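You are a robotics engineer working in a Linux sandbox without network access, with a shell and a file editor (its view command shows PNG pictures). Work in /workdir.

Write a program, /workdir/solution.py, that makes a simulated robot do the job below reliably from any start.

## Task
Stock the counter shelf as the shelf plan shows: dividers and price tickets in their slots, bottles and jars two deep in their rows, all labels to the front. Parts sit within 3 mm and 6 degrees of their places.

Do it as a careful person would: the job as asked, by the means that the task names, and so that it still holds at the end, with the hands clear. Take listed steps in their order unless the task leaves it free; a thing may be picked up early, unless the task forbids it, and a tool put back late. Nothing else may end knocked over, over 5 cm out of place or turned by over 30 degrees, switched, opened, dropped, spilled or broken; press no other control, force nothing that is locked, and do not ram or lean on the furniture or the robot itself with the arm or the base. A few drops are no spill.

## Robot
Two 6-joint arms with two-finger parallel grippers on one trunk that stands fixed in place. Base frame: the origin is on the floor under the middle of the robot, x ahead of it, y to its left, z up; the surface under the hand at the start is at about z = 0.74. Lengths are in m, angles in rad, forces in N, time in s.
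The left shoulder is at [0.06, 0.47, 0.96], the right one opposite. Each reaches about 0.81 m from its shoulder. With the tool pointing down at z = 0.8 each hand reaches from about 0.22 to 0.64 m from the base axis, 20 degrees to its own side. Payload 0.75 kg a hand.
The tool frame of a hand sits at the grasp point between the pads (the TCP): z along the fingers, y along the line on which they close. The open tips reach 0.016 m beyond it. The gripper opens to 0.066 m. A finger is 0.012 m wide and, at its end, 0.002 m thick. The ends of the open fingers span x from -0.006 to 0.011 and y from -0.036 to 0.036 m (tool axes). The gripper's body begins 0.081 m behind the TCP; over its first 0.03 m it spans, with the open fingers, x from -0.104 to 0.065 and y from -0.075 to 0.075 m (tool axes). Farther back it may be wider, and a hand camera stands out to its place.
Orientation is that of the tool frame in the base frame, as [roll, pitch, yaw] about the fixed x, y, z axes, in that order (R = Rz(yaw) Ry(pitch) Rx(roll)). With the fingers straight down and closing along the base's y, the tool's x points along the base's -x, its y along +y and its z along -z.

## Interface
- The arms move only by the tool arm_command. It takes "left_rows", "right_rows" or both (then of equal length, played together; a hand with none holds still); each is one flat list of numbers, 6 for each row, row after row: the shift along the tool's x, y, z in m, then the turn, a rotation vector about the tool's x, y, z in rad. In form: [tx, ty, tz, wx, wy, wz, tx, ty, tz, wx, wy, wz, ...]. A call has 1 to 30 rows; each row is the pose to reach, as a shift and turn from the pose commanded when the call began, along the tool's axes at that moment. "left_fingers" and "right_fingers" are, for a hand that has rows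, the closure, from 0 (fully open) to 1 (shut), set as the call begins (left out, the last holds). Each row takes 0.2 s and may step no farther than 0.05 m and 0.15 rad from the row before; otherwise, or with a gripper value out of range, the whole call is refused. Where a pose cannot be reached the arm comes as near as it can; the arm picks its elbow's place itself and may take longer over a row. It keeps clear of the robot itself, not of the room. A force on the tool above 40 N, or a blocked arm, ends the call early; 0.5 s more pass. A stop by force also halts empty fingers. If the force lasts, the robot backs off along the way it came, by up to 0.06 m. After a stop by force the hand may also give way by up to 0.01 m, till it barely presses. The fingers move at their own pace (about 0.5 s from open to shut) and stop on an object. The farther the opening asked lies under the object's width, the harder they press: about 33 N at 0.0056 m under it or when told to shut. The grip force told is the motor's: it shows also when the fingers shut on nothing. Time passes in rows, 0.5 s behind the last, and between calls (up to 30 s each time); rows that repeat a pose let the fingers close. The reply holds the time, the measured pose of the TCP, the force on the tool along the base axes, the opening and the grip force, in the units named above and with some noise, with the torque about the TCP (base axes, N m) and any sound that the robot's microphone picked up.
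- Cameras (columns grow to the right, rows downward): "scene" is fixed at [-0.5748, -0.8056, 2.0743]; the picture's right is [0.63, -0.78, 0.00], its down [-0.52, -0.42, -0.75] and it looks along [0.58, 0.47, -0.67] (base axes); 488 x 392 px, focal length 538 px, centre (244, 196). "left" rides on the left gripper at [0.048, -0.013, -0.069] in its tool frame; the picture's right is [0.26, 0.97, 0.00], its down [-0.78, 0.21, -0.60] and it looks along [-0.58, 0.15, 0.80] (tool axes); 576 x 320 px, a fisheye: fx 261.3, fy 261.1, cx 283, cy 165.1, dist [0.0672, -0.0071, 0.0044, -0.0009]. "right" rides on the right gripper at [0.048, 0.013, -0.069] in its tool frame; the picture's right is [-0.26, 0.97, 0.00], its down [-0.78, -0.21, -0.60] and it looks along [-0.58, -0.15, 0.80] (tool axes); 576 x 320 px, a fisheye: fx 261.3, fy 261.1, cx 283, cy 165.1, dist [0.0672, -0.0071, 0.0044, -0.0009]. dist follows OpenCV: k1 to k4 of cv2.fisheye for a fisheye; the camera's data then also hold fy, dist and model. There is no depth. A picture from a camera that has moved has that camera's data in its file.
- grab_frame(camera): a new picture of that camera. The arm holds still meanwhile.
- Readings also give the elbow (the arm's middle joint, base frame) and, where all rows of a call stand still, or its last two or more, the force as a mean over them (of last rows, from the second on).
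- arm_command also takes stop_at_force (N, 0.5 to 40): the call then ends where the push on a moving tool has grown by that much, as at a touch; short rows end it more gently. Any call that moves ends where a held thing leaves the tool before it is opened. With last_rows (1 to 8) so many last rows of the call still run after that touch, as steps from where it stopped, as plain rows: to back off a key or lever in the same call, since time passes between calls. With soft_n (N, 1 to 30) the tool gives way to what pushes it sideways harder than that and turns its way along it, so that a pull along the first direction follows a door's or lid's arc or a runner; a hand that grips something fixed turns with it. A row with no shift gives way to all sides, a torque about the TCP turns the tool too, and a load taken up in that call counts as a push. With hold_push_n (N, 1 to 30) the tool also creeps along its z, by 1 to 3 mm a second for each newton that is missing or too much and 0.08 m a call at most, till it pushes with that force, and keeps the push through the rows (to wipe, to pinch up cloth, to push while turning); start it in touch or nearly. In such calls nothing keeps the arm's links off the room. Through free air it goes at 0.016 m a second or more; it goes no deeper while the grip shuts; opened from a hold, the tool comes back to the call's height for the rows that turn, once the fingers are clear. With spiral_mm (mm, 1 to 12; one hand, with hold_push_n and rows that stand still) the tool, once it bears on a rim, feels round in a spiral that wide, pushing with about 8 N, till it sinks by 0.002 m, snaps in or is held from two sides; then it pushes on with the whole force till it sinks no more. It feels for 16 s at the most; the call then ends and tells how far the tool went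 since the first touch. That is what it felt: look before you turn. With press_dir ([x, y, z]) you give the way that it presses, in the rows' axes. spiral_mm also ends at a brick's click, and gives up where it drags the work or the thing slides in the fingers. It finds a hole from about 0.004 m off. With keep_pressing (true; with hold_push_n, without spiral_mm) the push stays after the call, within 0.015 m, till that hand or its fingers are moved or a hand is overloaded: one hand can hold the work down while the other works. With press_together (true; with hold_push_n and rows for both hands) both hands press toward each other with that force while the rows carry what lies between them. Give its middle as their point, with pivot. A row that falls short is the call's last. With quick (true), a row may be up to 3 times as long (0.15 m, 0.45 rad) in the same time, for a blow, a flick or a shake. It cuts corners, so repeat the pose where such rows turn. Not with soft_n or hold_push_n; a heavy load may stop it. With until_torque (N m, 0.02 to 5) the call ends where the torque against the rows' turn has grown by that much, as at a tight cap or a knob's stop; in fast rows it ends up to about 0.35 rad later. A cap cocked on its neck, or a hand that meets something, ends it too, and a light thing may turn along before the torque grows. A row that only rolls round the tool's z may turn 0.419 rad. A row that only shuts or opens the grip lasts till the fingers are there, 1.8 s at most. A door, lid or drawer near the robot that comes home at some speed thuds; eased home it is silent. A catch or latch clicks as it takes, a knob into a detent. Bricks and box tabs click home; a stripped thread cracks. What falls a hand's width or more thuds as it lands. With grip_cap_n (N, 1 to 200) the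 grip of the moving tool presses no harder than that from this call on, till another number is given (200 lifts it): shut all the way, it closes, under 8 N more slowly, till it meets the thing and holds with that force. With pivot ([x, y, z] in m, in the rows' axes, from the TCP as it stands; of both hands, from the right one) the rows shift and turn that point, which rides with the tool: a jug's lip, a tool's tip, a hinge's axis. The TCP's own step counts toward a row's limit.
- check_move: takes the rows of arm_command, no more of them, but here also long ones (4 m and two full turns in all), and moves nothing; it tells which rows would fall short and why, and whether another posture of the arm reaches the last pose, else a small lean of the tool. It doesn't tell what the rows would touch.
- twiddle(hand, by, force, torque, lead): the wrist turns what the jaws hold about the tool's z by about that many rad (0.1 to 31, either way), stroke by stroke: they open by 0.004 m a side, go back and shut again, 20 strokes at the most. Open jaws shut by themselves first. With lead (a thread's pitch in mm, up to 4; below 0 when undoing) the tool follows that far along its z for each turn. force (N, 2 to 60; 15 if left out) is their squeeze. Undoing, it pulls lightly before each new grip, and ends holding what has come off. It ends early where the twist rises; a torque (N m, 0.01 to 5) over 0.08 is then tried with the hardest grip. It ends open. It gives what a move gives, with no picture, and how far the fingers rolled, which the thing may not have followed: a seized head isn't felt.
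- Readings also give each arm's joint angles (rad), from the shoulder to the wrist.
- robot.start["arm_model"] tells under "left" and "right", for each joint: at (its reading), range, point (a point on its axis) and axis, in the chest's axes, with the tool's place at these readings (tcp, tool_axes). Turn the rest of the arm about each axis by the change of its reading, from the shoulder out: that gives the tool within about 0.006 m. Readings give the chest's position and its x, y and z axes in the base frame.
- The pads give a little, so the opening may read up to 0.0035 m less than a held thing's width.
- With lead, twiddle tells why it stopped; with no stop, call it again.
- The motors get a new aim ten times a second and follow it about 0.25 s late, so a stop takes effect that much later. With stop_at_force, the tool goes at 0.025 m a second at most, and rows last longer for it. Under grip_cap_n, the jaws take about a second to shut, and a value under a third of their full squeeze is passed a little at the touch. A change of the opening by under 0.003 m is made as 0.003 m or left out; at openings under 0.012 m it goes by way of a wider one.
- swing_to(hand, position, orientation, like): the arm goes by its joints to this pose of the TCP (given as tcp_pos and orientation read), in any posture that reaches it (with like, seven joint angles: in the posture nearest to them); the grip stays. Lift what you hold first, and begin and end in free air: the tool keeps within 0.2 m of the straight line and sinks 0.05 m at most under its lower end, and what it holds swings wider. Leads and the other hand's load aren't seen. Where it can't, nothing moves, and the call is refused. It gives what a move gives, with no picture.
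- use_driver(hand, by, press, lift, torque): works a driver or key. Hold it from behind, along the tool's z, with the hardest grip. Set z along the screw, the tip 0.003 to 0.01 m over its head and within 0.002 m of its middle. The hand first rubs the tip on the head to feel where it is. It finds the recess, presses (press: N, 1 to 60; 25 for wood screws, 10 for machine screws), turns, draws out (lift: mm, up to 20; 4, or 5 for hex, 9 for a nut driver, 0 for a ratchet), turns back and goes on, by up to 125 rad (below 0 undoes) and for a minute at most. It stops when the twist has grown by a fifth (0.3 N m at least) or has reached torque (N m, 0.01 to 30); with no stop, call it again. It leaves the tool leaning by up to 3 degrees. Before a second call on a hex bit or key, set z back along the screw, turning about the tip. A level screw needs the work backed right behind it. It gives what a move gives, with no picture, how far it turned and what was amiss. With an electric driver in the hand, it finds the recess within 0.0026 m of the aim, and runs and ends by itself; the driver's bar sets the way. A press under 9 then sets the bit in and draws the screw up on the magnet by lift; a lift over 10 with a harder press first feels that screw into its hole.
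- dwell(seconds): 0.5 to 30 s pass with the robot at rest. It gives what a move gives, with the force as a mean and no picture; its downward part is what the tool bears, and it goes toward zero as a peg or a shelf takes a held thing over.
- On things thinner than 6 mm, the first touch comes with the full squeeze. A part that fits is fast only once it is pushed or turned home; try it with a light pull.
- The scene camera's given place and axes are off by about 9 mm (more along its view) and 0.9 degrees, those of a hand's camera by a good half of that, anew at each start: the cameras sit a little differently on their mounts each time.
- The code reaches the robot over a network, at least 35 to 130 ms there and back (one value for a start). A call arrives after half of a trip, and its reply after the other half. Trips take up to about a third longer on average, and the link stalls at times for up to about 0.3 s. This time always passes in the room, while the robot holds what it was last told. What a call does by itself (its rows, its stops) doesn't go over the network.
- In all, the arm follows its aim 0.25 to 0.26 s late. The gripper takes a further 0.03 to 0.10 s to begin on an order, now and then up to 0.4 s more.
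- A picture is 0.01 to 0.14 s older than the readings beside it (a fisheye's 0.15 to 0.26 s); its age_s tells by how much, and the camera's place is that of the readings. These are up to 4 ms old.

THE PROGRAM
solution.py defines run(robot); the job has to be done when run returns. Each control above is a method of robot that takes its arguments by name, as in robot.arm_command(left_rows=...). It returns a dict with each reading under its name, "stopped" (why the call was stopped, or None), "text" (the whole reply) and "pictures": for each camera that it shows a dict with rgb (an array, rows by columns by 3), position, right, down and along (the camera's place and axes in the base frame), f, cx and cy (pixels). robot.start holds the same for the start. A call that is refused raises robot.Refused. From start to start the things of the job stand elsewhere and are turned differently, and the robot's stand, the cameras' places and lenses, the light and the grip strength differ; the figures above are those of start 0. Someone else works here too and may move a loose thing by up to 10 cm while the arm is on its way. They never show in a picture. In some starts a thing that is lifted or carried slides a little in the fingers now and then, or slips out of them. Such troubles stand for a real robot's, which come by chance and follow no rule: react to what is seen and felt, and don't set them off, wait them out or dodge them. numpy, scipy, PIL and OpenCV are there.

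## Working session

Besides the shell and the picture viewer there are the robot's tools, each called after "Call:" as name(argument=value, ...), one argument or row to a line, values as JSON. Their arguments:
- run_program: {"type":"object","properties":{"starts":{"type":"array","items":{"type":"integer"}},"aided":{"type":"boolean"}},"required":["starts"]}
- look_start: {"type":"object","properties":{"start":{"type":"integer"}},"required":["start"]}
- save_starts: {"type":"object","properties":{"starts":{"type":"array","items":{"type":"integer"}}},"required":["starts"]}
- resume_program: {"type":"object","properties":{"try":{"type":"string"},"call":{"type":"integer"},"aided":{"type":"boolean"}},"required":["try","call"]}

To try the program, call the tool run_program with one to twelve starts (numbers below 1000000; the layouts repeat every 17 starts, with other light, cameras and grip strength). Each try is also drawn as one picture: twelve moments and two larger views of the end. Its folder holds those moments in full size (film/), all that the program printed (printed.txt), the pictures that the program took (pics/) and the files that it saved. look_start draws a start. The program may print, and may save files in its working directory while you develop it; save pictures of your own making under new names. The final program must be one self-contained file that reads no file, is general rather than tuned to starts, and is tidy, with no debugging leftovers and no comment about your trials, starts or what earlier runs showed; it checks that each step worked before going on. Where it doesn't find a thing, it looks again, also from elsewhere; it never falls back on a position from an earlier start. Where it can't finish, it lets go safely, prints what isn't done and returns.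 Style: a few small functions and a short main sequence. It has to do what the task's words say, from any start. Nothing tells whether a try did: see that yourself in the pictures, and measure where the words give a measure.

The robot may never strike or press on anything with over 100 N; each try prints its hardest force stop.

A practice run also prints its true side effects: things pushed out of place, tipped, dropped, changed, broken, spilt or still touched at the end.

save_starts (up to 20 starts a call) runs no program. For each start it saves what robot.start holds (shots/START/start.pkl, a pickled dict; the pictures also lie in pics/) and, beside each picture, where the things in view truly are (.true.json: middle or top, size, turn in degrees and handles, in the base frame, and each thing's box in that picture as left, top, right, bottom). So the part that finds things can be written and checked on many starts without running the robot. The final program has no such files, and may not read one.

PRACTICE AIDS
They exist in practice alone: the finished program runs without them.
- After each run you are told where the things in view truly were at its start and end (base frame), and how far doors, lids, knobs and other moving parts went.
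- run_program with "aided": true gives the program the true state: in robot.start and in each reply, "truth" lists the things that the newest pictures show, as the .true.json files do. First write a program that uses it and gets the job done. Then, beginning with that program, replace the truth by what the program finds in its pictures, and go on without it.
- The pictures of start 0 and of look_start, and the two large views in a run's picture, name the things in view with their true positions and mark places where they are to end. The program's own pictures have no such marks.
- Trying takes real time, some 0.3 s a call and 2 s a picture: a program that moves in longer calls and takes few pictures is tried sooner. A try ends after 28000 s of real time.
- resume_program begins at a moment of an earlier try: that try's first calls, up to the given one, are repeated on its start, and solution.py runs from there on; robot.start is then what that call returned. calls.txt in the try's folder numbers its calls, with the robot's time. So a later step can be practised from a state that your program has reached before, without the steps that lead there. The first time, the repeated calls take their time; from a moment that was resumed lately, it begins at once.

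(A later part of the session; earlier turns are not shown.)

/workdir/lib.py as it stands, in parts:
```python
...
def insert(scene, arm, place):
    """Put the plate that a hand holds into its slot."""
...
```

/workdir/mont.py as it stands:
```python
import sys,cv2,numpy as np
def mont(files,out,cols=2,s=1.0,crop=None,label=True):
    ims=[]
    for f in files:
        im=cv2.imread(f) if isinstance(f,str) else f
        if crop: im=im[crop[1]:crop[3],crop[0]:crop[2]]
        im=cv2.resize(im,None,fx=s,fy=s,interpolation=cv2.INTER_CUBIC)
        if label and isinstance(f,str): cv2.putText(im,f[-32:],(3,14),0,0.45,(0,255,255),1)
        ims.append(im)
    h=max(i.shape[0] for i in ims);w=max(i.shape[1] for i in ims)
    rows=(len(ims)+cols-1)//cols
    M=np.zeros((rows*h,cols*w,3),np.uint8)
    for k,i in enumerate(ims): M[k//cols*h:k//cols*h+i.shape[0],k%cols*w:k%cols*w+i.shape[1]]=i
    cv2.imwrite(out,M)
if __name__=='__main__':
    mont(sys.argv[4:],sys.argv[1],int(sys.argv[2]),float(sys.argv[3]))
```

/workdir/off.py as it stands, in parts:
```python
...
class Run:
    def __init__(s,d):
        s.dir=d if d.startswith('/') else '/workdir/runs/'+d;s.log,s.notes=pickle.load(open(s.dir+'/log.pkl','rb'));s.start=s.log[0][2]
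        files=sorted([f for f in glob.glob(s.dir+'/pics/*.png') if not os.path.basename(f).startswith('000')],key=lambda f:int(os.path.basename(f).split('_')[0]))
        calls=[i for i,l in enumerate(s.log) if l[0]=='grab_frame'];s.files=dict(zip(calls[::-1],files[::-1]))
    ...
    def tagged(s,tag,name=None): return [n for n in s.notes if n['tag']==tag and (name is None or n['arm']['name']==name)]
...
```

```bash
cd /workdir && export OMP_NUM_THREADS=1 OPENBLAS_NUM_THREADS=1 && cat > tmp/x1.py <<'E'
"first troubles of each run"
import sys;sys.path.insert(0,'/workdir')
from off import *
for d in sorted(glob.glob('/workdir/runs/'+sys.argv[1])):
    r=Run(d);out=[];last=None;kind=''
    for n in r.notes:
        if n['tag']=='move': kind=n['kind'][0]
        if n['tag']=='say' and n['text'].startswith('TROUBLE'):
            a,b=n['text'][8:].split(' @');key=(a[:40],b)
            if key!=last: out.append('%d %s %s @%s'%(n['call'],kind,a.replace('the ','').replace('has stopped: stopped in ','').split(';')[0][:60],'>'.join(b.split('>')[1:4])))
            last=key
        if n['tag']=='crash': out.append(n['text'][-300:])
    print(d.split('/')[-1],' '.join(n['text'][6:].replace('True','+').replace('False','-').replace(' ','') for n in r.tagged('say') if n['text'].startswith('slide')))
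    for x in out[:int(sys.argv[2])]: print('   ',x)
E
python3 tmp/x1.py '019*' 4
```

```text
019_start52 l+9 l+13 l+15 r+13 l-13 l+12 l+13 r+9 r+10
019_start53 l+13 r+10 r+12 r+14 r+12 r-10 r-9 r-10 r+11 r+12
    321 T coriander ticket does not go into its slot @insert
    322 T no hand can bring coriander ticket to its slot @plan_plate
    374 T right arm row 6 (right hand): force on tool passed its limit @pick>rise>line
    376 T right arm row 4 (right hand): force on tool passed its limit @insert>carry>go
019_start55 l+13 r+11 r+9 r+10 r+10 r-11 r+14 r+11 r+13 r+13
    402 B right arm row 30 (right hand): arm was blocked @pick>rise>line
    404 B right arm row 7 (right hand): arm was blocked @set_down>carry>go
    465 B left arm row 7 (left hand): arm was blocked @set_down>lower>touch_down
    501 B no hand can bring coriander bottle to its place @plan_container
019_start56 l+11 l+11 l+10 l+14 l+9 l+14 r+11 l+9 l+14
019_start58 l+13 r+14 r+12 r+13 r+14 r+14 l+12 r-12 r-13 r-14 r-12
    397 T tandoori ticket does not go into its slot @insert
    422 T right arm does not reach that far @insert>slide_in>line
    423 T no hand can bring tandoori ticket to its slot @plan_plate
    483 B left arm row 4 (left hand): arm was blocked @set_down>carry>go
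019_start59 l+10 l+9 r+13 r+10 r+10 l+12 l+10 l+10 r+12 r+11
    294 T coriander ticket does not go into its slot @insert
    295 T no hand can bring coriander ticket to its slot @plan_plate
    384 T right arm row 8 (right hand): force on tool passed its limit @pick>rise>line
    386 T right arm row 4 (right hand): force on tool passed its limit @hand_over>carry>go
019_start61 l+10 l+15 r+12 r+12 r-12 r+11 r+10 l+11 l+8
    356 T coriander ticket is not seen where it should be @insert>inspect>refine
    390 T left arm does not reach that far @insert>slide_in>line
    508 B left arm row 18 (left hand): arm was blocked @pick>rise>line
    510 B left arm row 5 (left hand): arm was blocked @set_down>carry>go
019_start62 l+8 l+14 r+14 r+13 r+15 l+9 l+10 l+8 r+14 r-14 r-8 r-9 r-11 r-13 r-11 r-9 r-9 r+9 r-10 r+14
    415 T right arm does not reach that far @insert>slide_in>move
    477 T right arm finds no clear way @insert>carry>go
    598 T right arm does not reach that far @insert>slide_in>move
    937 B left arm row 5 (left hand): arm was blocked @set_down>carry>go
019_start63 l+9 l+13 r+9 r+13 r+11 l+11 l+9 l+9 r+11 r+13
    300 T coriander ticket does not go into its slot @insert
    301 T no hand can bring coriander ticket to its slot @plan_plate
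    360 T right arm row 6 (right hand): force on tool passed its limit @pick>rise>line
    362 T right arm row 4 (right hand): force on tool passed its limit @hand_over>carry>go
019_start64 l+10 l+13 r+10 r+11 r+13 l+13 l+11 r+12 r-14 r+12 r-10 r-10 r-9 r+11
    378 T herb ticket does not go into its slot @insert
    425 T right arm does not reach that far @insert>release>line
    428 T left arm has stopped: out of reach @survey>park>go
    497 B left arm has stopped: out of reach @look_closely>park>go
019_start65 l+13 l+12 r+13 r-10 r+13 r+14 r+13 l+9 r+9
019_start67 l+12 l+13 r+10 r+12 r+12 r+13 r+12 l+9 l+9 l-11 l+11
    364 T coriander ticket does not go into its slot @insert
    383 T left arm does not reach that far @insert>release>line
    386 T left arm finds no clear way @survey>park>go
    409 B left arm finds no clear way @pick>take>go
```

```bash
cd /workdir; ls; wc -l src/*.py dev/*.py; ls tries 2>/dev/null | tail -30
```

```text
build.py
cam.py
dev
ex1.py
ex2.py
ex3.py
kin.py
lib.py
mlib.py
mont.py
off.py
ov.py
pics
plot.py
runs
shots
solution.py
src
start0
tl.py
tmp
vis.py
   197 src/a_geometry.py
   113 src/b_view.py
   293 src/c_arm.py
   196 src/d_shelf.py
   194 src/e_things.py
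    42 src/f_aLabels.py
   139 src/f_containers.py
   118 src/g_scene.py
   136 src/h_plan.py
   211 src/i_moves.py
   150 src/j_main.py
   123 dev/common.py
    49 dev/div1.py
    10 dev/full.py
    36 dev/ins1.py
    58 dev/ins2.py
    45 dev/ins3.py
    21 dev/probe.py
    50 dev/rec.py
    19 dev/settle1.py
    14 dev/surv2.py
    34 dev/survey.py
  2248 total
```

```bash
cd /workdir; cat src/a*.py src/b*.py src/c*.py
```

```text
"""Stock the counter shelf: dividers, price tickets, bottles and jars, as the shelf plan shows.

All places are in the shelf's frame: origin under the middle of the red rail's front, x into the
shelf, y to the left, z up from the floor. Each arm first calibrates itself on the shelf's edges.
"""
from contextlib import suppress

import cv2
import numpy as np
from scipy.ndimage import gaussian_filter1d
from scipy.spatial.transform import Rotation

X, Y, Z = np.eye(3)


class Trouble(Exception):
    """A step did not work."""


# ---------------------------------------------------------------- poses

def turn(axis, angle):
    """Rotation matrices about axis 0, 1 or 2, for any array of angles."""
    R = np.zeros(np.shape(angle) + (3, 3))
    i, j = (axis + 1) % 3, (axis + 2) % 3
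    R[..., axis, axis] = 1
    R[..., i, i] = R[..., j, j] = np.cos(angle)
    R[..., j, i] = np.sin(angle)
    R[..., i, j] = -np.sin(angle)
    return R


def pose(p=(0, 0, 0), R=np.eye(3)):
    p, R = np.asarray(p, float), np.asarray(R, float)
    T = np.zeros(np.broadcast_shapes(p.shape[:-1], R.shape[:-2]) + (4, 4))
    T[..., :3, :3], T[..., :3, 3], T[..., 3, 3] = R, p, 1
    return T


def upright(x, y, z, yaw=0.):
    return pose((x, y, z), turn(2, yaw))


def inv(T):
    return np.linalg.inv(T)


def apply(T, points):
    return np.asarray(points, float) @ np.swapaxes(T[..., :3, :3], -1, -2) + (T[..., None, :3, 3] if T.ndim > 2 else T[:3, 3])


def shifted(T, by):
    return pose(T[..., :3, 3] + by, T[..., :3, :3])


def nudge(T, twist):
    """T after a shift and a turn along its own axes."""
    return T @ pose(twist[:3], cv2.Rodrigues(np.array(twist[3:6], float))[0])


def between(A, B):
    """The twist with which nudge takes A to B."""
    D = inv(A) @ B
    return np.concatenate([D[..., :3, 3], Rotation.from_matrix(D[..., :3, :3]).as_rotvec()], -1)


def yaw_of(T):
    return np.arctan2(T[..., 1, 0], T[..., 0, 0])


def wrap(angle):
    return (angle + np.pi) % (2 * np.pi) - np.pi


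def unit(v):
    return v / np.linalg.norm(v, axis=-1, keepdims=True)


def aim(heading, tilt, roll=0.):
    """Tool axes leaning by tilt from straight down toward heading. At roll 0 the camera is underneath."""
    return turn(2, heading) @ turn(1, np.pi - np.asarray(tilt)) @ turn(2, roll)


def lattice(*axes):
    return np.stack(np.meshgrid(*axes, indexing='ij'), -1).reshape(-1, len(axes))


def jacobian(f, x, step=1e-5):
    r = f(x)
    return r, np.stack([(f(x + step * e) - r) / step for e in np.eye(len(x))], -1)


def solve(f, spread, x=None, rounds=3, outlier=1.):
    """Robust least squares on f(x), with x held near zero by its spread. Gives x, its information and f(x)."""
    spread = np.asarray(spread, float)
    x = np.zeros(len(spread)) if x is None else x
    for _ in range(rounds):
        r, J = jacobian(f, x)
        w = 1 / (1 + (r / outlier) ** 2)
        H = J.T @ (J * w[:, None]) + np.diag(spread ** -2)
        x = x - np.linalg.solve(H, J.T @ (w * r) + x / spread ** 2)
    return x, H, f(x)


# ---------------------------------------------------------------- solids

def block(low, high, T=np.eye(4)):
    """A solid is its middle's pose, its half sizes and a radius that is added round about its z."""
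    low, high = np.array(low, float), np.array(high, float)
    return T @ pose((low + high) / 2), abs(high - low) / 2, 0.


def column(radius, low, high, T):
    return T @ pose((0, 0, (low + high) / 2)), np.array([0, 0, (high - low) / 2]), radius


def ball(middle, radius):
    return pose(middle), np.zeros(3), radius


def skin(solid):
    """Points spread over a solid's surface."""
    T, half, radius = solid
    grid = lattice(np.linspace(-1, 1, 3 if radius else 5), (-1, 0, 1), (-1, 0, 1))
    return apply(T, grid * half + radius * unit(grid * (1, 1, 0) + 1e-9))


def distance(points, solid):
    T, half, radius = solid
    if not half.any():
        return np.linalg.norm(points - T[:3, 3], axis=-1) - radius
    d = abs((points - T[:3, 3]) @ T[:3, :3]) - half
    side = np.hypot(np.maximum(d[..., 0], 0), np.maximum(d[..., 1], 0)) - radius
    return np.hypot(np.maximum(side, 0), np.maximum(d[..., 2], 0)) + np.minimum(np.maximum(side, d[..., 2]), 0)


def gap(points, radii, solids, most=.04):
    """The least distance from balls to solids, up to most."""
    out = np.full(points.shape[:-2], most)
    if points.size:
        low, high = points.reshape((-1,) + points.shape[-2:]).min(0), points.reshape((-1,) + points.shape[-2:]).max(0)
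        for T, half, radius in solids:
            size = abs(T[:3, :3]) @ half + radius + most + radii[:, None]
            near = ((low < T[:3, 3] + size) & (high > T[:3, 3] - size)).all(1)
            if near.any():
                out = np.minimum(out, (distance(points[..., near, :], (T, half, radius)) - radii[near]).min(-1))
    return out


def hidden(eye, points, solids):
    """Which points lie behind one of the solids, as seen from eye."""
    out = np.zeros(np.broadcast_shapes(np.shape(eye), points.shape)[:-1], bool)
    for T, half, radius in solids:
        start, way = (eye - T[:3, 3]) @ T[:3, :3], (points - eye) @ T[:3, :3] + 1e-12
        size = half + (radius, radius, 0 if half.any() else radius)
        a, b = (-size - start) / way, (size - start) / way
        enter, leave = np.minimum(a, b), np.maximum(a, b)
        if radius:
            flat = (way[..., :2] ** 2).sum(-1)
            mid = -(way * start)[..., :2].sum(-1) / flat
            spread = np.sqrt(np.maximum(mid ** 2 - ((start[..., :2] ** 2).sum(-1) - radius ** 2) / flat, 0))
            enter[..., 0], leave[..., 0] = mid - spread, mid + spread
        enter, leave = enter.max(-1), leave.min(-1)
        out |= (enter < leave) & (leave > 0) & (enter < 1 - .002 / np.linalg.norm(way, axis=-1))
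    return out


# ---------------------------------------------------------------- kinematics

LIMITS = np.array([[-3.054, -1.815, .035, -3.054, -1.833, -3.054], [3.054, 1.222, 3.107, 3.054, 1.85, 3.054]])
UPPER_ARM, ELBOW_BEND, FOREARM, HAND = np.hypot(.0595, .3), np.arctan2(.0595, .3), .3, .1998


def shoulder(side):
    return np.array([.06, .47 * side, .96])


def links(side, q):
    """Frames of the elbow, the wrist and the tool for joint angles q, in the base frame."""
    upper = turn(2, -side * q[..., 0]) @ turn(1, q[..., 1])
    elbow = pose(shoulder(side) + upper @ (.0595, 0, .3), upper @ turn(1, q[..., 2]))
    wrist = elbow @ pose((0, 0, FOREARM), turn(2, -side * q[..., 3]) @ turn(1, q[..., 4]))
    return elbow, wrist, wrist @ pose((0, 0, HAND), turn(2, -side * q[..., 5]))


def inverse_kinematics(side, T):
    """Joint angles for tool poses T, with the elbow up and the wrist bent forward; nan out of reach."""
    w = T[..., :3, 3] - HAND * T[..., :3, 2] - shoulder(side)
    heading, r = np.arctan2(w[..., 1], w[..., 0]), np.hypot(w[..., 0], w[..., 1])
    c = (r ** 2 + w[..., 2] ** 2 - UPPER_ARM ** 2 - FOREARM ** 2) / (2 * UPPER_ARM * FOREARM)
    bend = np.arccos(np.where(abs(c) < 1, c, np.nan))
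    lean = np.arctan2(r, w[..., 2]) - np.arctan2(FOREARM * np.sin(bend), UPPER_ARM + FOREARM * c)
    M = np.swapaxes(turn(2, heading) @ turn(1, lean + bend), -1, -2) @ T[..., :3, :3]
    return np.stack([-side * heading, lean - ELBOW_BEND, bend + ELBOW_BEND, -side * np.arctan2(M[..., 1, 2], M[..., 0, 2]),
                     np.arccos(np.clip(M[..., 2, 2], -1, 1)), -side * np.arctan2(M[..., 2, 1], -M[..., 2, 0])], -1)


# ---------------------------------------------------------------- pictures

# A finger in the tool frame, y from its pad: two convex parts, and the corners of its outline.
FINGER_PARTS = [np.array([[9.2, 0, 16], [-1.1, 0, 16], [-26, 6, -60], [-26, 24, -60], [21.5, 25.5, -42], [21, 3, -40]]) / 1000,
                np.array([[x, y, z] for x, z in [(0, -70), (0, -40), (22, -40), (28, -47), (29, -56), (27, -70)] for y in (3, 25)]) / 1000]
FINGER_OUTLINE = np.array([[16.3, 15.6, -20], [9, .06, 16], [-1.18, -.11, 15.64], [-16.35, 3.78, -30]]) / 1000


def both_fingers(points, opening):
    return [(points + Y * opening / 2) * (1, side, 1) for side in (1, -1)]


class View:
    """A picture of a hand's fisheye camera; T is the camera's place."""

    def __init__(self, picture, arm):
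        self.rgb = picture['rgb'].astype(np.float32)
        self.focal = np.array([picture['f'], picture['fy']])
        self.centre = np.array([picture['cx'], picture['cy']]) - .5
        self.lens = np.r_[np.array(picture['dist'])[::-1], 1]
        self.q, self.opening, self.screens = arm.q, arm.opening, arm.other.solids()
        self.locate(arm)

    def locate(self, arm):
        """Take the camera's place and the fingers' shadow from the arm's present calibration."""
        self.mount, self.T = arm.mount, arm.tool(self.q) @ arm.mount
        mask = np.zeros(self.rgb.shape[:2], np.uint8)
        t = np.linspace(0, 1, 9)[:, None, None, None]
        for part in FINGER_PARTS:
            for V in both_fingers(part, self.opening):
                uv = self.project((V[:, None] * t + V * (1 - t)).reshape(-1, 3), self.mount)
                cv2.fillConvexPoly(mask, cv2.convexHull(np.int32(uv.clip(-900, 1500))), 1)
        v, u = np.indices(mask.shape)
        mask[np.hypot(u - self.centre[0], v - self.centre[1]) > 298] = 1
        mask[[0, -1]] = mask[:, [0, -1]] = 1
        self.free = np.float32(cv2.dilate(mask, np.ones((7, 7))) == 0)
        self.brightness = np.percentile(self.rgb[self.free > 0].mean(1), 60)

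    def project(self, points, T=None):
        T = self.T if T is None else T
        P = (np.asarray(points, float) - T[:3, 3]) @ T[:3, :3]
        r = np.hypot(P[..., 0], P[..., 1]) + 1e-12
        angle = np.minimum(np.arctan2(r, P[..., 2]), 1.5)
        return P[..., :2] * (angle * np.polyval(self.lens, angle ** 2) / r)[..., None] * self.focal + self.centre

    def from_above(self, middle, span, z):
        """The level z round a point as a map with a pixel to the millimetre: red, green, blue, and whether it shows."""
        steps = np.arange(int(span * 2000)) / 1000 - span
        grid = lattice(steps + middle[1], steps + middle[0], [z])[:, [1, 0, 2]]
        return sample(np.dstack([self.rgb, self.free]), self.project(grid)).reshape(len(steps), -1, 4)

    def sees(self, uv):
        return sample(self.free, uv) > .99

    def shows(self, points, solids):
        return self.sees(self.project(points)) & ~hidden(self.T[:3, 3], points, [*solids, *self.screens])


def sample(image, uv):
    uv = np.asarray(uv, np.float32)
    flat = uv.reshape(-1, 2)
    padded = np.concatenate([flat, np.zeros((1024 - len(flat) % 1024, 2), np.float32)]).reshape(-1, 1024, 2)
    out = cv2.remap(image, padded, None, cv2.INTER_LINEAR)
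    return out.reshape((-1,) + image.shape[2:])[:len(flat)].reshape(uv.shape[:-1] + image.shape[2:])


def edge(a, b, count, inward=(0, 0, 0), colour=(0, 0, 0)):
    """Rows of point, direction, inward direction and the step in colour that is met on going inward."""
    a, b = np.array(a, float), np.array(b, float)
    t = (np.arange(count)[:, None] + .5) / count
    return np.c_[a + t * (b - a), np.tile(np.r_[unit(b - a), inward, colour], (count, 1))]


def edge_normals(view, edges, T):
    """Pixels of the edge points and the inward normals there, for a camera at T."""
    uv = view.project(edges[:, :3], T)
    normal = unit(view.project(edges[:, :3] + 1e-3 * edges[:, 3:6], T) - uv + 1e-9)[:, ::-1] * (1, -1)
    inward = ((view.project(edges[:, :3] + 1e-3 * edges[:, 6:9], T) - uv) * normal).sum(1)
    return uv, normal * np.where(inward < 0, -1, 1)[:, None]


def strips(image, uv, normal, reach):
    """The picture along each normal in half pixels, averaged a little along the edge."""
    steps = np.arange(-reach - 2, reach + 2.01, .5)
    along = normal[:, None, None, ::-1] * (1, -1) * np.array([-1.5, 0, 1.5])[:, None, None]
    values = sample(image, uv[:, None, None] + steps[:, None] * normal[:, None, None] + along).mean(1)
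    return steps, gaussian_filter1d(values, 1.2, axis=1)


def strongest(steps, slope, reach):
    """Place and height of each row's best peak within reach; the height is 0 where there is none."""
    slope = np.where(abs(steps) <= reach + .5, slope, -1e9)
    k = np.argmax(slope * np.exp(-.15 * (steps / reach) ** 2), 1)
    a, b, c = (slope[np.arange(len(k)), k + i] for i in (-1, 0, 1))
    peak = (np.minimum(a, c) > -1e8) & (b >= np.maximum(a, c))
    return steps[k] + .25 * peak * (a - c) / np.minimum(a - 2 * b + c, -1e-6), b * peak


def edge_slopes(view, edges, uv, normal, reach):
    """The step in colour along each normal: of the kind that the edge names, or of any kind if it names none."""
    steps, values = strips(view.rgb, uv, normal, reach)
    slope = 2 * np.gradient(values, axis=1)
    named = np.einsum('nsc,nc->ns', slope, edges[:, 9:12])
    return steps, np.where(edges[:, 9:12].any(1)[:, None], named, np.linalg.norm(slope, axis=2) / 1.7)


def find_edges(view, edges, T, reach):
    """Seek each edge point along its normal. Gives the pixels found, the normals and the edges' strength."""
    uv, normal = edge_normals(view, edges, T)
    offset, strength = strongest(*edge_slopes(view, edges, uv, normal, reach), reach)
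    return uv + offset[:, None] * normal, normal, strength


# ---------------------------------------------------------------- an arm

OPEN, PAD, ELBOW_ROOM = .066, np.array([.004, 0, .011]), .014
# Balls (x, y, z, radius) in the tool frame: along a finger's two ridges and its knuckle, and in the left hand's body.
FINGER_BALLS = np.array([(x, 1 + .22 * d, 15 - d, 1.5 + .2 * d) for d in (0, 3, 7, 12, 18, 25, 34, 45, 58)
                         for x in (8, -.14 * d)] + [(17, 14, -53, 13), (10, 14, -70, 14), (-13, 14, -62, 14)]) / 1000
HAND_BALLS = np.array([(0, y, -102, 26) for y in (-54, -27, 0, 27, 54)] + [(52, -13, -82, 15), (36, -13, -95, 13)]
                      + [(-80, y, -118, 27) for y in (-14, 14)] + [(-48, 0, -125, 26), (0, 0, -150, 42), (0, 0, -200, 45)]) / 1000
# The trunk in the base frame: its bar, and the two shoulders on it.
TRUNK = [block((-.3, -.62, 0), (.177, .62, .84))] + [solid for side in (1, -1) for solid in (
    block((-.1, .4 * side, 0), (.162, .54 * side, .9)), column(.08, -.2, .06, pose(shoulder(side))))]


def hand_balls(opening, side):
    return (np.vstack([*both_fingers(FINGER_BALLS[:, :3], opening), HAND_BALLS[:, :3] * (1, side, 1)]),
            np.r_[FINGER_BALLS[:, 3], FINGER_BALLS[:, 3], HAND_BALLS[:, 3]])


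def comfort(q):
    """How far joint angles keep from their limits, a straight elbow and a straight wrist; -1 out of reach."""
    margins = np.concatenate([q - LIMITS[0] - .08, LIMITS[1] - q - (.08, .04, .08, .08, .08, .08), (q[..., 2:3] - ELBOW_BEND - .18) * .45, q[..., 4:5] - .18], -1)
    return np.nan_to_num(margins.min(-1), nan=-1)


def smooth(path):
    return comfort(path).min() > -.07 and abs(np.diff(path, axis=0)).max() < .3


class Arm:
    """One arm with its calibration. q is what the motors read, T the true place of the tool, hold the load's place in it."""

    def __init__(self, robot, name):
        self.robot, self.name, self.side = robot, name, 1 if name == 'left' else -1
        self.base, self.offset = np.eye(4), np.zeros(6)
        along, right = unit(np.array([-.577, .153 * self.side, .802])), np.array([.256 * self.side, .967, 0])
        right = unit(right - along * (right @ along))
        self.mount = pose((.048, -.013 * self.side, -.0695), np.c_[right, np.cross(along, right), along])
        self.heading, self.bias = np.ones(6), np.zeros(6)
        self.other = self.load = self.hold = self.open_view = None
        self.stopped = False
        self.read(robot.start)
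        self.command = self.target = self.q

    def read(self, reply):
        """Take the readings; the finer reading of the TCP smooths the encoders' steps."""
        q = np.delete(reply[self.name + '_joint angles'], 2)
        at = np.array(reply[self.name + '_tcp_pos'])
        self.q = q + solve(lambda d: (links(self.side, q + d)[2][:3, 3] - at) / .00015, [.0006] * 6, rounds=1, outlier=1e3)[0]
        self.opening = reply[self.name + '_opening']
        if self.load:
            self.load.T = self.T @ self.hold

    def hear(self, reply):
        """Take the readings of both arms, since one that rests still creeps."""
        self.other.read(reply)
        self.read(reply)

    def tool(self, q):
        return self.base @ links(self.side, q + self.offset)[2]

    @property
    def T(self):
        return self.tool(self.q)

    @property
    def shoulder(self):
        return apply(self.base, shoulder(self.side))

    def home(self, R=None):
        """The posture with the hand before its shoulder, pointing down or with these axes."""
        T = self.base @ pose((.24, .47 * self.side, 1.06), aim(0, 0))
        return self.joints(T if R is None else pose(T[:3, 3], R))

    def joints(self, T):
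        return inverse_kinematics(self.side, inv(self.base) @ T) - self.offset

    def drawn_in(self, T, stretch=.595):
        """Tool poses moved level toward the shoulder as far as it takes to bring them within reach."""
        w = T[..., :3, 3] - HAND * T[..., :3, 2] - self.shoulder
        out = np.hypot(w[..., 0], w[..., 1])
        too_far = np.maximum(out - np.sqrt(np.maximum(stretch ** 2 - w[..., 2] ** 2, 0)), 0)
        return shifted(T, -w * (1, 1, 0) * (too_far / out)[..., None])

    def raised(self, T, height):
        """Joint angles for a tool pose, with only the shoulder lifted by this height."""
        return self.joints(T) - np.eye(6)[1] * height / np.hypot(*(T[:2, 3] - self.shoulder[:2]))

    def balls(self, q, opening):
        """Middles and radii of balls that fill the forearm, the fingers and the hand."""
        elbow, _, tool = (self.base @ T for T in links(self.side, q + self.offset))
        forearm = apply(elbow, np.outer(np.linspace(.05, FOREARM, 7), Z))
        local, radii = hand_balls(opening, self.side)
        return np.concatenate([forearm, apply(tool, local)], -2), np.r_[[.04] * 7, radii]

    def solids(self, q=None, opening=None, room=0):
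        balls = self.balls(self.q if q is None else q, self.opening if opening is None else opening)
        return [ball(middle, radius + room) for middle, radius in zip(*balls)]

    def clearance(self, q, opening, solids, load=None):
        """The room between the arm and the solids or the trunk. The load's pose is given in the tool frame."""
        solids = [*solids, *((self.base @ T, half, radius) for T, half, radius in TRUNK)]
        room = gap(*self.balls(q, opening), solids)
        for points in map(skin, load.solids() if load else ()):
            room = np.minimum(room, gap(apply(self.tool(q), points), np.zeros(len(points)), solids))
        return room

    def look(self):
        return View(self.robot.grab_frame(camera=self.name)['pictures'][self.name], self)

    def lag(self, q, heading):
        """By how much joints that move this way rest off their command, from friction and weight."""
        out = np.hypot(*(links(self.side, q)[1][:2, 3] - shoulder(self.side)[:2]))
        rising = np.array([.002, .012 + .066 * out, .016, .002, .002, .003])
        falling = np.array([-.002, .004, .001, -.001, -.002, -.003])
        torque = -jacobian(lambda q: self.tool(q)[2:3, 3], q)[1][0] * self.load.WEIGHT if self.load else 0
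        return np.where(heading < 0, rising, falling) + torque * np.array([0, .008, 0, .035, .02, 0]) + self.bias

    def swing(self, q):
        """Go by the joints; from then on the pose that the robot holds as commanded is known."""
        T = links(self.side, q)[2]
        try:
            self.hear(self.robot.swing_to(hand=self.name, position=T[:3, 3].tolist(), like=np.insert(q, 2, 0).tolist(),
                                          orientation=Rotation.from_matrix(T[:3, :3]).as_euler('xyz').tolist()))
        except self.robot.Refused as refusal:
            raise Trouble(f'the {self.name} arm cannot swing: {refusal}')
        self.command, self.target, self.stopped = q, self.q, False

    def send(self, commands, opening=None):
        """Play joint commands as rows, putting in more rows where a step would be too long."""
        rows, options = [self.command], {}
        for q in commands:
            step = between(*links(self.side, np.array([rows[-1], q]))[2])
            count = int(max(np.linalg.norm(step[:3]) / .04, np.linalg.norm(step[3:]) / .12)) + 1
            rows += list(np.linspace(rows[-1], q, count + 1)[1:])
        if opening is not None:
            options[self.name + '_fingers'] = float(np.clip(1 - opening / OPEN, 0, 1))
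        for first in range(0, len(rows) - 1, 30):
            poses = links(self.side, np.array(rows[first:first + 31]))[2]
            options[self.name + '_rows'] = between(poses[0], poses[1:]).ravel().tolist()
            reply = self.robot.arm_command(**options)
            self.hear(reply)
            self.command = rows[first + len(poses) - 1]
            if reply['stopped'] or 'out of reach' in reply['text']:
                self.command, self.target, self.stopped = self.q, self.q, True
                raise Trouble(f'the {self.name} arm has stopped: {reply["stopped"] or "out of reach"}')

    def grip(self, opening):
        self.send([self.command] * 2, opening)

    def holds(self, thing):
        return abs(self.opening - thing.GRIPPED) < .002 + .05 * thing.GRIPPED

    def follow(self, path, pressing=False):
        """Lead the joints along a path, with each command set ahead by the joint's lag. A pressing arm keeps its shoulder's weight on."""
        commands, before = [], self.target
        for q in path:
            moving = abs(q - before) > .001
            self.heading = np.where(moving, np.sign(q - before), self.heading)
            self.heading[1] = 1 if pressing else self.heading[1]
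            before = np.where(moving, q, before)
            commands.append(q - self.lag(q, self.heading))
        self.target = path[-1]
        self.send(commands + commands[-1:])

    def straight(self, q, goal):
        """Joint angles along the tool's straight way from q to a pose."""
        start = self.tool(q)
        step = between(start, goal)
        t = np.linspace(0, 1, int(max(np.linalg.norm(step[:3]) / .005, np.linalg.norm(step[3:]) / .03)) + 2)[:, None]
        return self.joints(start @ pose(t * step[:3], Rotation.from_rotvec(t * step[3:]).as_matrix()))

    def paced(self, path, pace):
        """The path in rows that each move the tool by about pace."""
        T = self.tool(path)
        step = between(T[:-1], T[1:])
        size = np.max([np.linalg.norm(step[:, :3], axis=1), np.linalg.norm(step[:, 3:], axis=1) / 3, abs(np.diff(path, axis=0)).max(1) / 4], 0)
        length = np.r_[0, np.cumsum(size + 1e-9)]
        at = np.linspace(0, length[-1], int(length[-1] / pace) + 2)[1:]
        return np.stack([np.interp(at, length, joint) for joint in path.T], 1)

    def line(self, goal, pace=.012, pressing=False):
        path = self.straight(self.target, goal)
        if np.isnan(path).any():
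            raise Trouble(f'the {self.name} arm does not reach that far')
        self.follow(self.paced(path, pace), pressing)

    def ease(self, q, pace):
        """Go to a posture nearby, with all joints moving evenly."""
        self.follow(self.paced(np.array([self.target, q]), pace))

    def rise(self, height):
        self.line(self.drawn_in(shifted(self.tool(self.target), Z * height), .604), .005)

    def miss(self, target, point):
        """How far a point of the tool frame rests off the arc on which the shoulder lowers it through its place, and how far above."""
        now, there, lower = apply(self.tool(np.array([self.q, target, target + np.eye(6)[1] * .001])), [point])[:, 0]
        return now - there - (lower - there) * (1, 1, 0) * (now - there)[2] / (lower - there)[2]

    def settle(self, target, point, within, tries=5):
        """Rest with a point of the tool frame at its place for these joint angles. Joints stick, so each try starts afresh from above."""
        goal = self.tool(target)
        back = self.joints(self.drawn_in(shifted(goal, Z * .008), .604)) - target
        back[2:] = np.copysign(np.maximum(abs(back[2:]), .014), back[2:])
        for attempt in range(tries + 1):
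            if attempt:
                self.follow([target + back * s for s in (1, 1, .7, .45, .25, .1, 0)])
            else:
                self.ease(target, .004)
            miss = self.miss(target, point)
            if np.linalg.norm(miss / within) < 1:
                return
            if attempt and np.linalg.norm(miss) > .012:
                raise Trouble(f'the {self.name} hand is held up by something')
            self.bias = self.bias + .5 * (self.q - target).clip(-.02, .02)

    def levelled(self, path):
        """A path with the wrist set so that what is upright at its start stays upright."""
        T = self.tool(path)
        up = T[:, :3, :3] @ T[0, 2, :3]
        swing = unit(np.cross(up, Z) + 1e-12) * np.arccos(up[:, 2:].clip(-1, 1))
        R = Rotation.from_rotvec(swing - np.linspace(0, 1, len(path))[:, None] * swing[-1]).as_matrix() @ T[:, :3, :3]
        return self.joints(pose(T[:, :3, 3] + HAND * (R[:, :, 2] - T[:, :3, 2]), R))

    def across(self, start, goal, load):
        """The joints' even way between two postures, with a load kept level if the wrist allows it or the load asks for it."""
        path = np.linspace(start, goal, 40)
        level = self.levelled(path) if load else path
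        return path if load and load.MAY_TILT and not smooth(level) else level

    def direct_route(self, start, goal, solids, opening, load):
        """Legs of a clear way between two postures: up, back or aside, then across, and down again."""
        ends = self.tool(np.array([start, goal]))
        margins = np.minimum(self.clearance(np.array([start, goal]), opening, solids, load) - .004, .018)
        for aside, height in lattice((0, .08 * self.side), np.arange(ends[:, 2, 3].min(), 1.25, .025)):
            for back, stretch in (0, .602), (0, .56), (0, .5), (.07, .58):
                away = np.outer(np.maximum(height - ends[:, 2, 3], 0), Z) - back * ends[:, :3, 2] + aside * Y
                tops = self.drawn_in(shifted(ends, away), stretch)
                up, down = self.straight(start, tops[0]), self.straight(goal, tops[1])[::-1]
                if smooth(up) and smooth(down):
                    legs = up, self.across(up[-1], down[0], load), down
                    if smooth(legs[1]) and all(self.clearance(legs[k], opening, solids, load).min() > margin
                                               for k, margin in ((1, .018), (0, margins[0]), (2, margins[1]))):
                        return [leg for leg in legs if np.ptp(leg, axis=0).max() > .01] or [np.array([start, goal])]
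        return None

    def route(self, start, goal, solids, opening=OPEN, load=None):
        """Legs of a clear way between two postures, by way of home where need be; None if there is none."""
        if np.isnan([start, goal]).any():
            return None
        legs = self.direct_route(start, goal, solids, opening, load)
        if legs:
            return legs
        home = self.home(self.tool(start)[:3, :3] if load else None)
        legs = comfort(home) > 0 and self.direct_route(start, home, solids, opening, load)
        rest = legs and self.direct_route(home, goal, solids, opening, load)
        return legs + rest if rest else None

    def way_to(self, goal, solids):
        return self.route(self.target, goal, solids, self.opening, self.load and type(self.load)(self.hold))

    def go(self, goal, solids):
        """Go to a posture by a clear way, more slowly with a load."""
        legs = self.way_to(goal, solids)
        if legs is None:
            raise Trouble(f'the {self.name} arm finds no clear way')
        self.bias = np.zeros(6)
        self.follow(np.vstack([np.vstack([self.paced(leg, .024 if self.load else .036), leg[-1]]) for leg in legs]))

    def face(self, marks, toward, reach, solids):
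        """Go where the camera shows the marks past the fingers, as nearly as can be from this far off in the direction toward.
        Tells whether there is such a place."""
        choices = lattice(np.radians(np.arange(-180, 180, 12)), np.radians(np.arange(0, 111, 10)), np.radians([0, 90, 180, 270]),
                          (-.3, -.08, .15), (.8, 1, 1.25, 1.6, 2.1))
        R = aim(*choices[:, :3].T)
        camera = R @ self.mount[:3, :3]
        back = -camera @ turn(0, -choices[:, 3])[:, :, 2:]
        eyes = np.mean(marks, 0) + back[..., 0] * reach * choices[:, 4:]
        q = self.joints(pose(eyes - R @ self.mount[:3, 3], R))
        cost = (3 * ((back[..., 0] - unit(np.array(toward, float))) ** 2).sum(1) + abs(np.log(choices[:, 4])) + .3 * abs(choices[:, 3] + .08)
                + .05 * abs(q - self.q).sum(1) + .1 * np.maximum(abs(q[:, 3]) - 1.5, 0))
        fit = np.flatnonzero(comfort(q) > 0)
        fit = fit[np.argsort(cost[fit])][:2000]
        fit = fit[self.clearance(q[fit], OPEN, solids) > .022]
        shown = self.open_view.sees(self.open_view.project((marks - eyes[fit, None]) @ camera[fit], np.eye(4)))
        screens = [solid for solid in solids if solid[1].any() and distance(marks, solid).min() > 0]
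        shown &= ~hidden(eyes[fit, None], marks, screens + self.other.solids())
        for k in fit[np.argsort(cost[fit] - 3 * shown.mean(1))][:12]:
            if self.route(self.target, q[k], solids):
                if self.opening < OPEN - .003:
                    self.grip(OPEN)
                self.go(q[k], solids)
                return True
        return False
```

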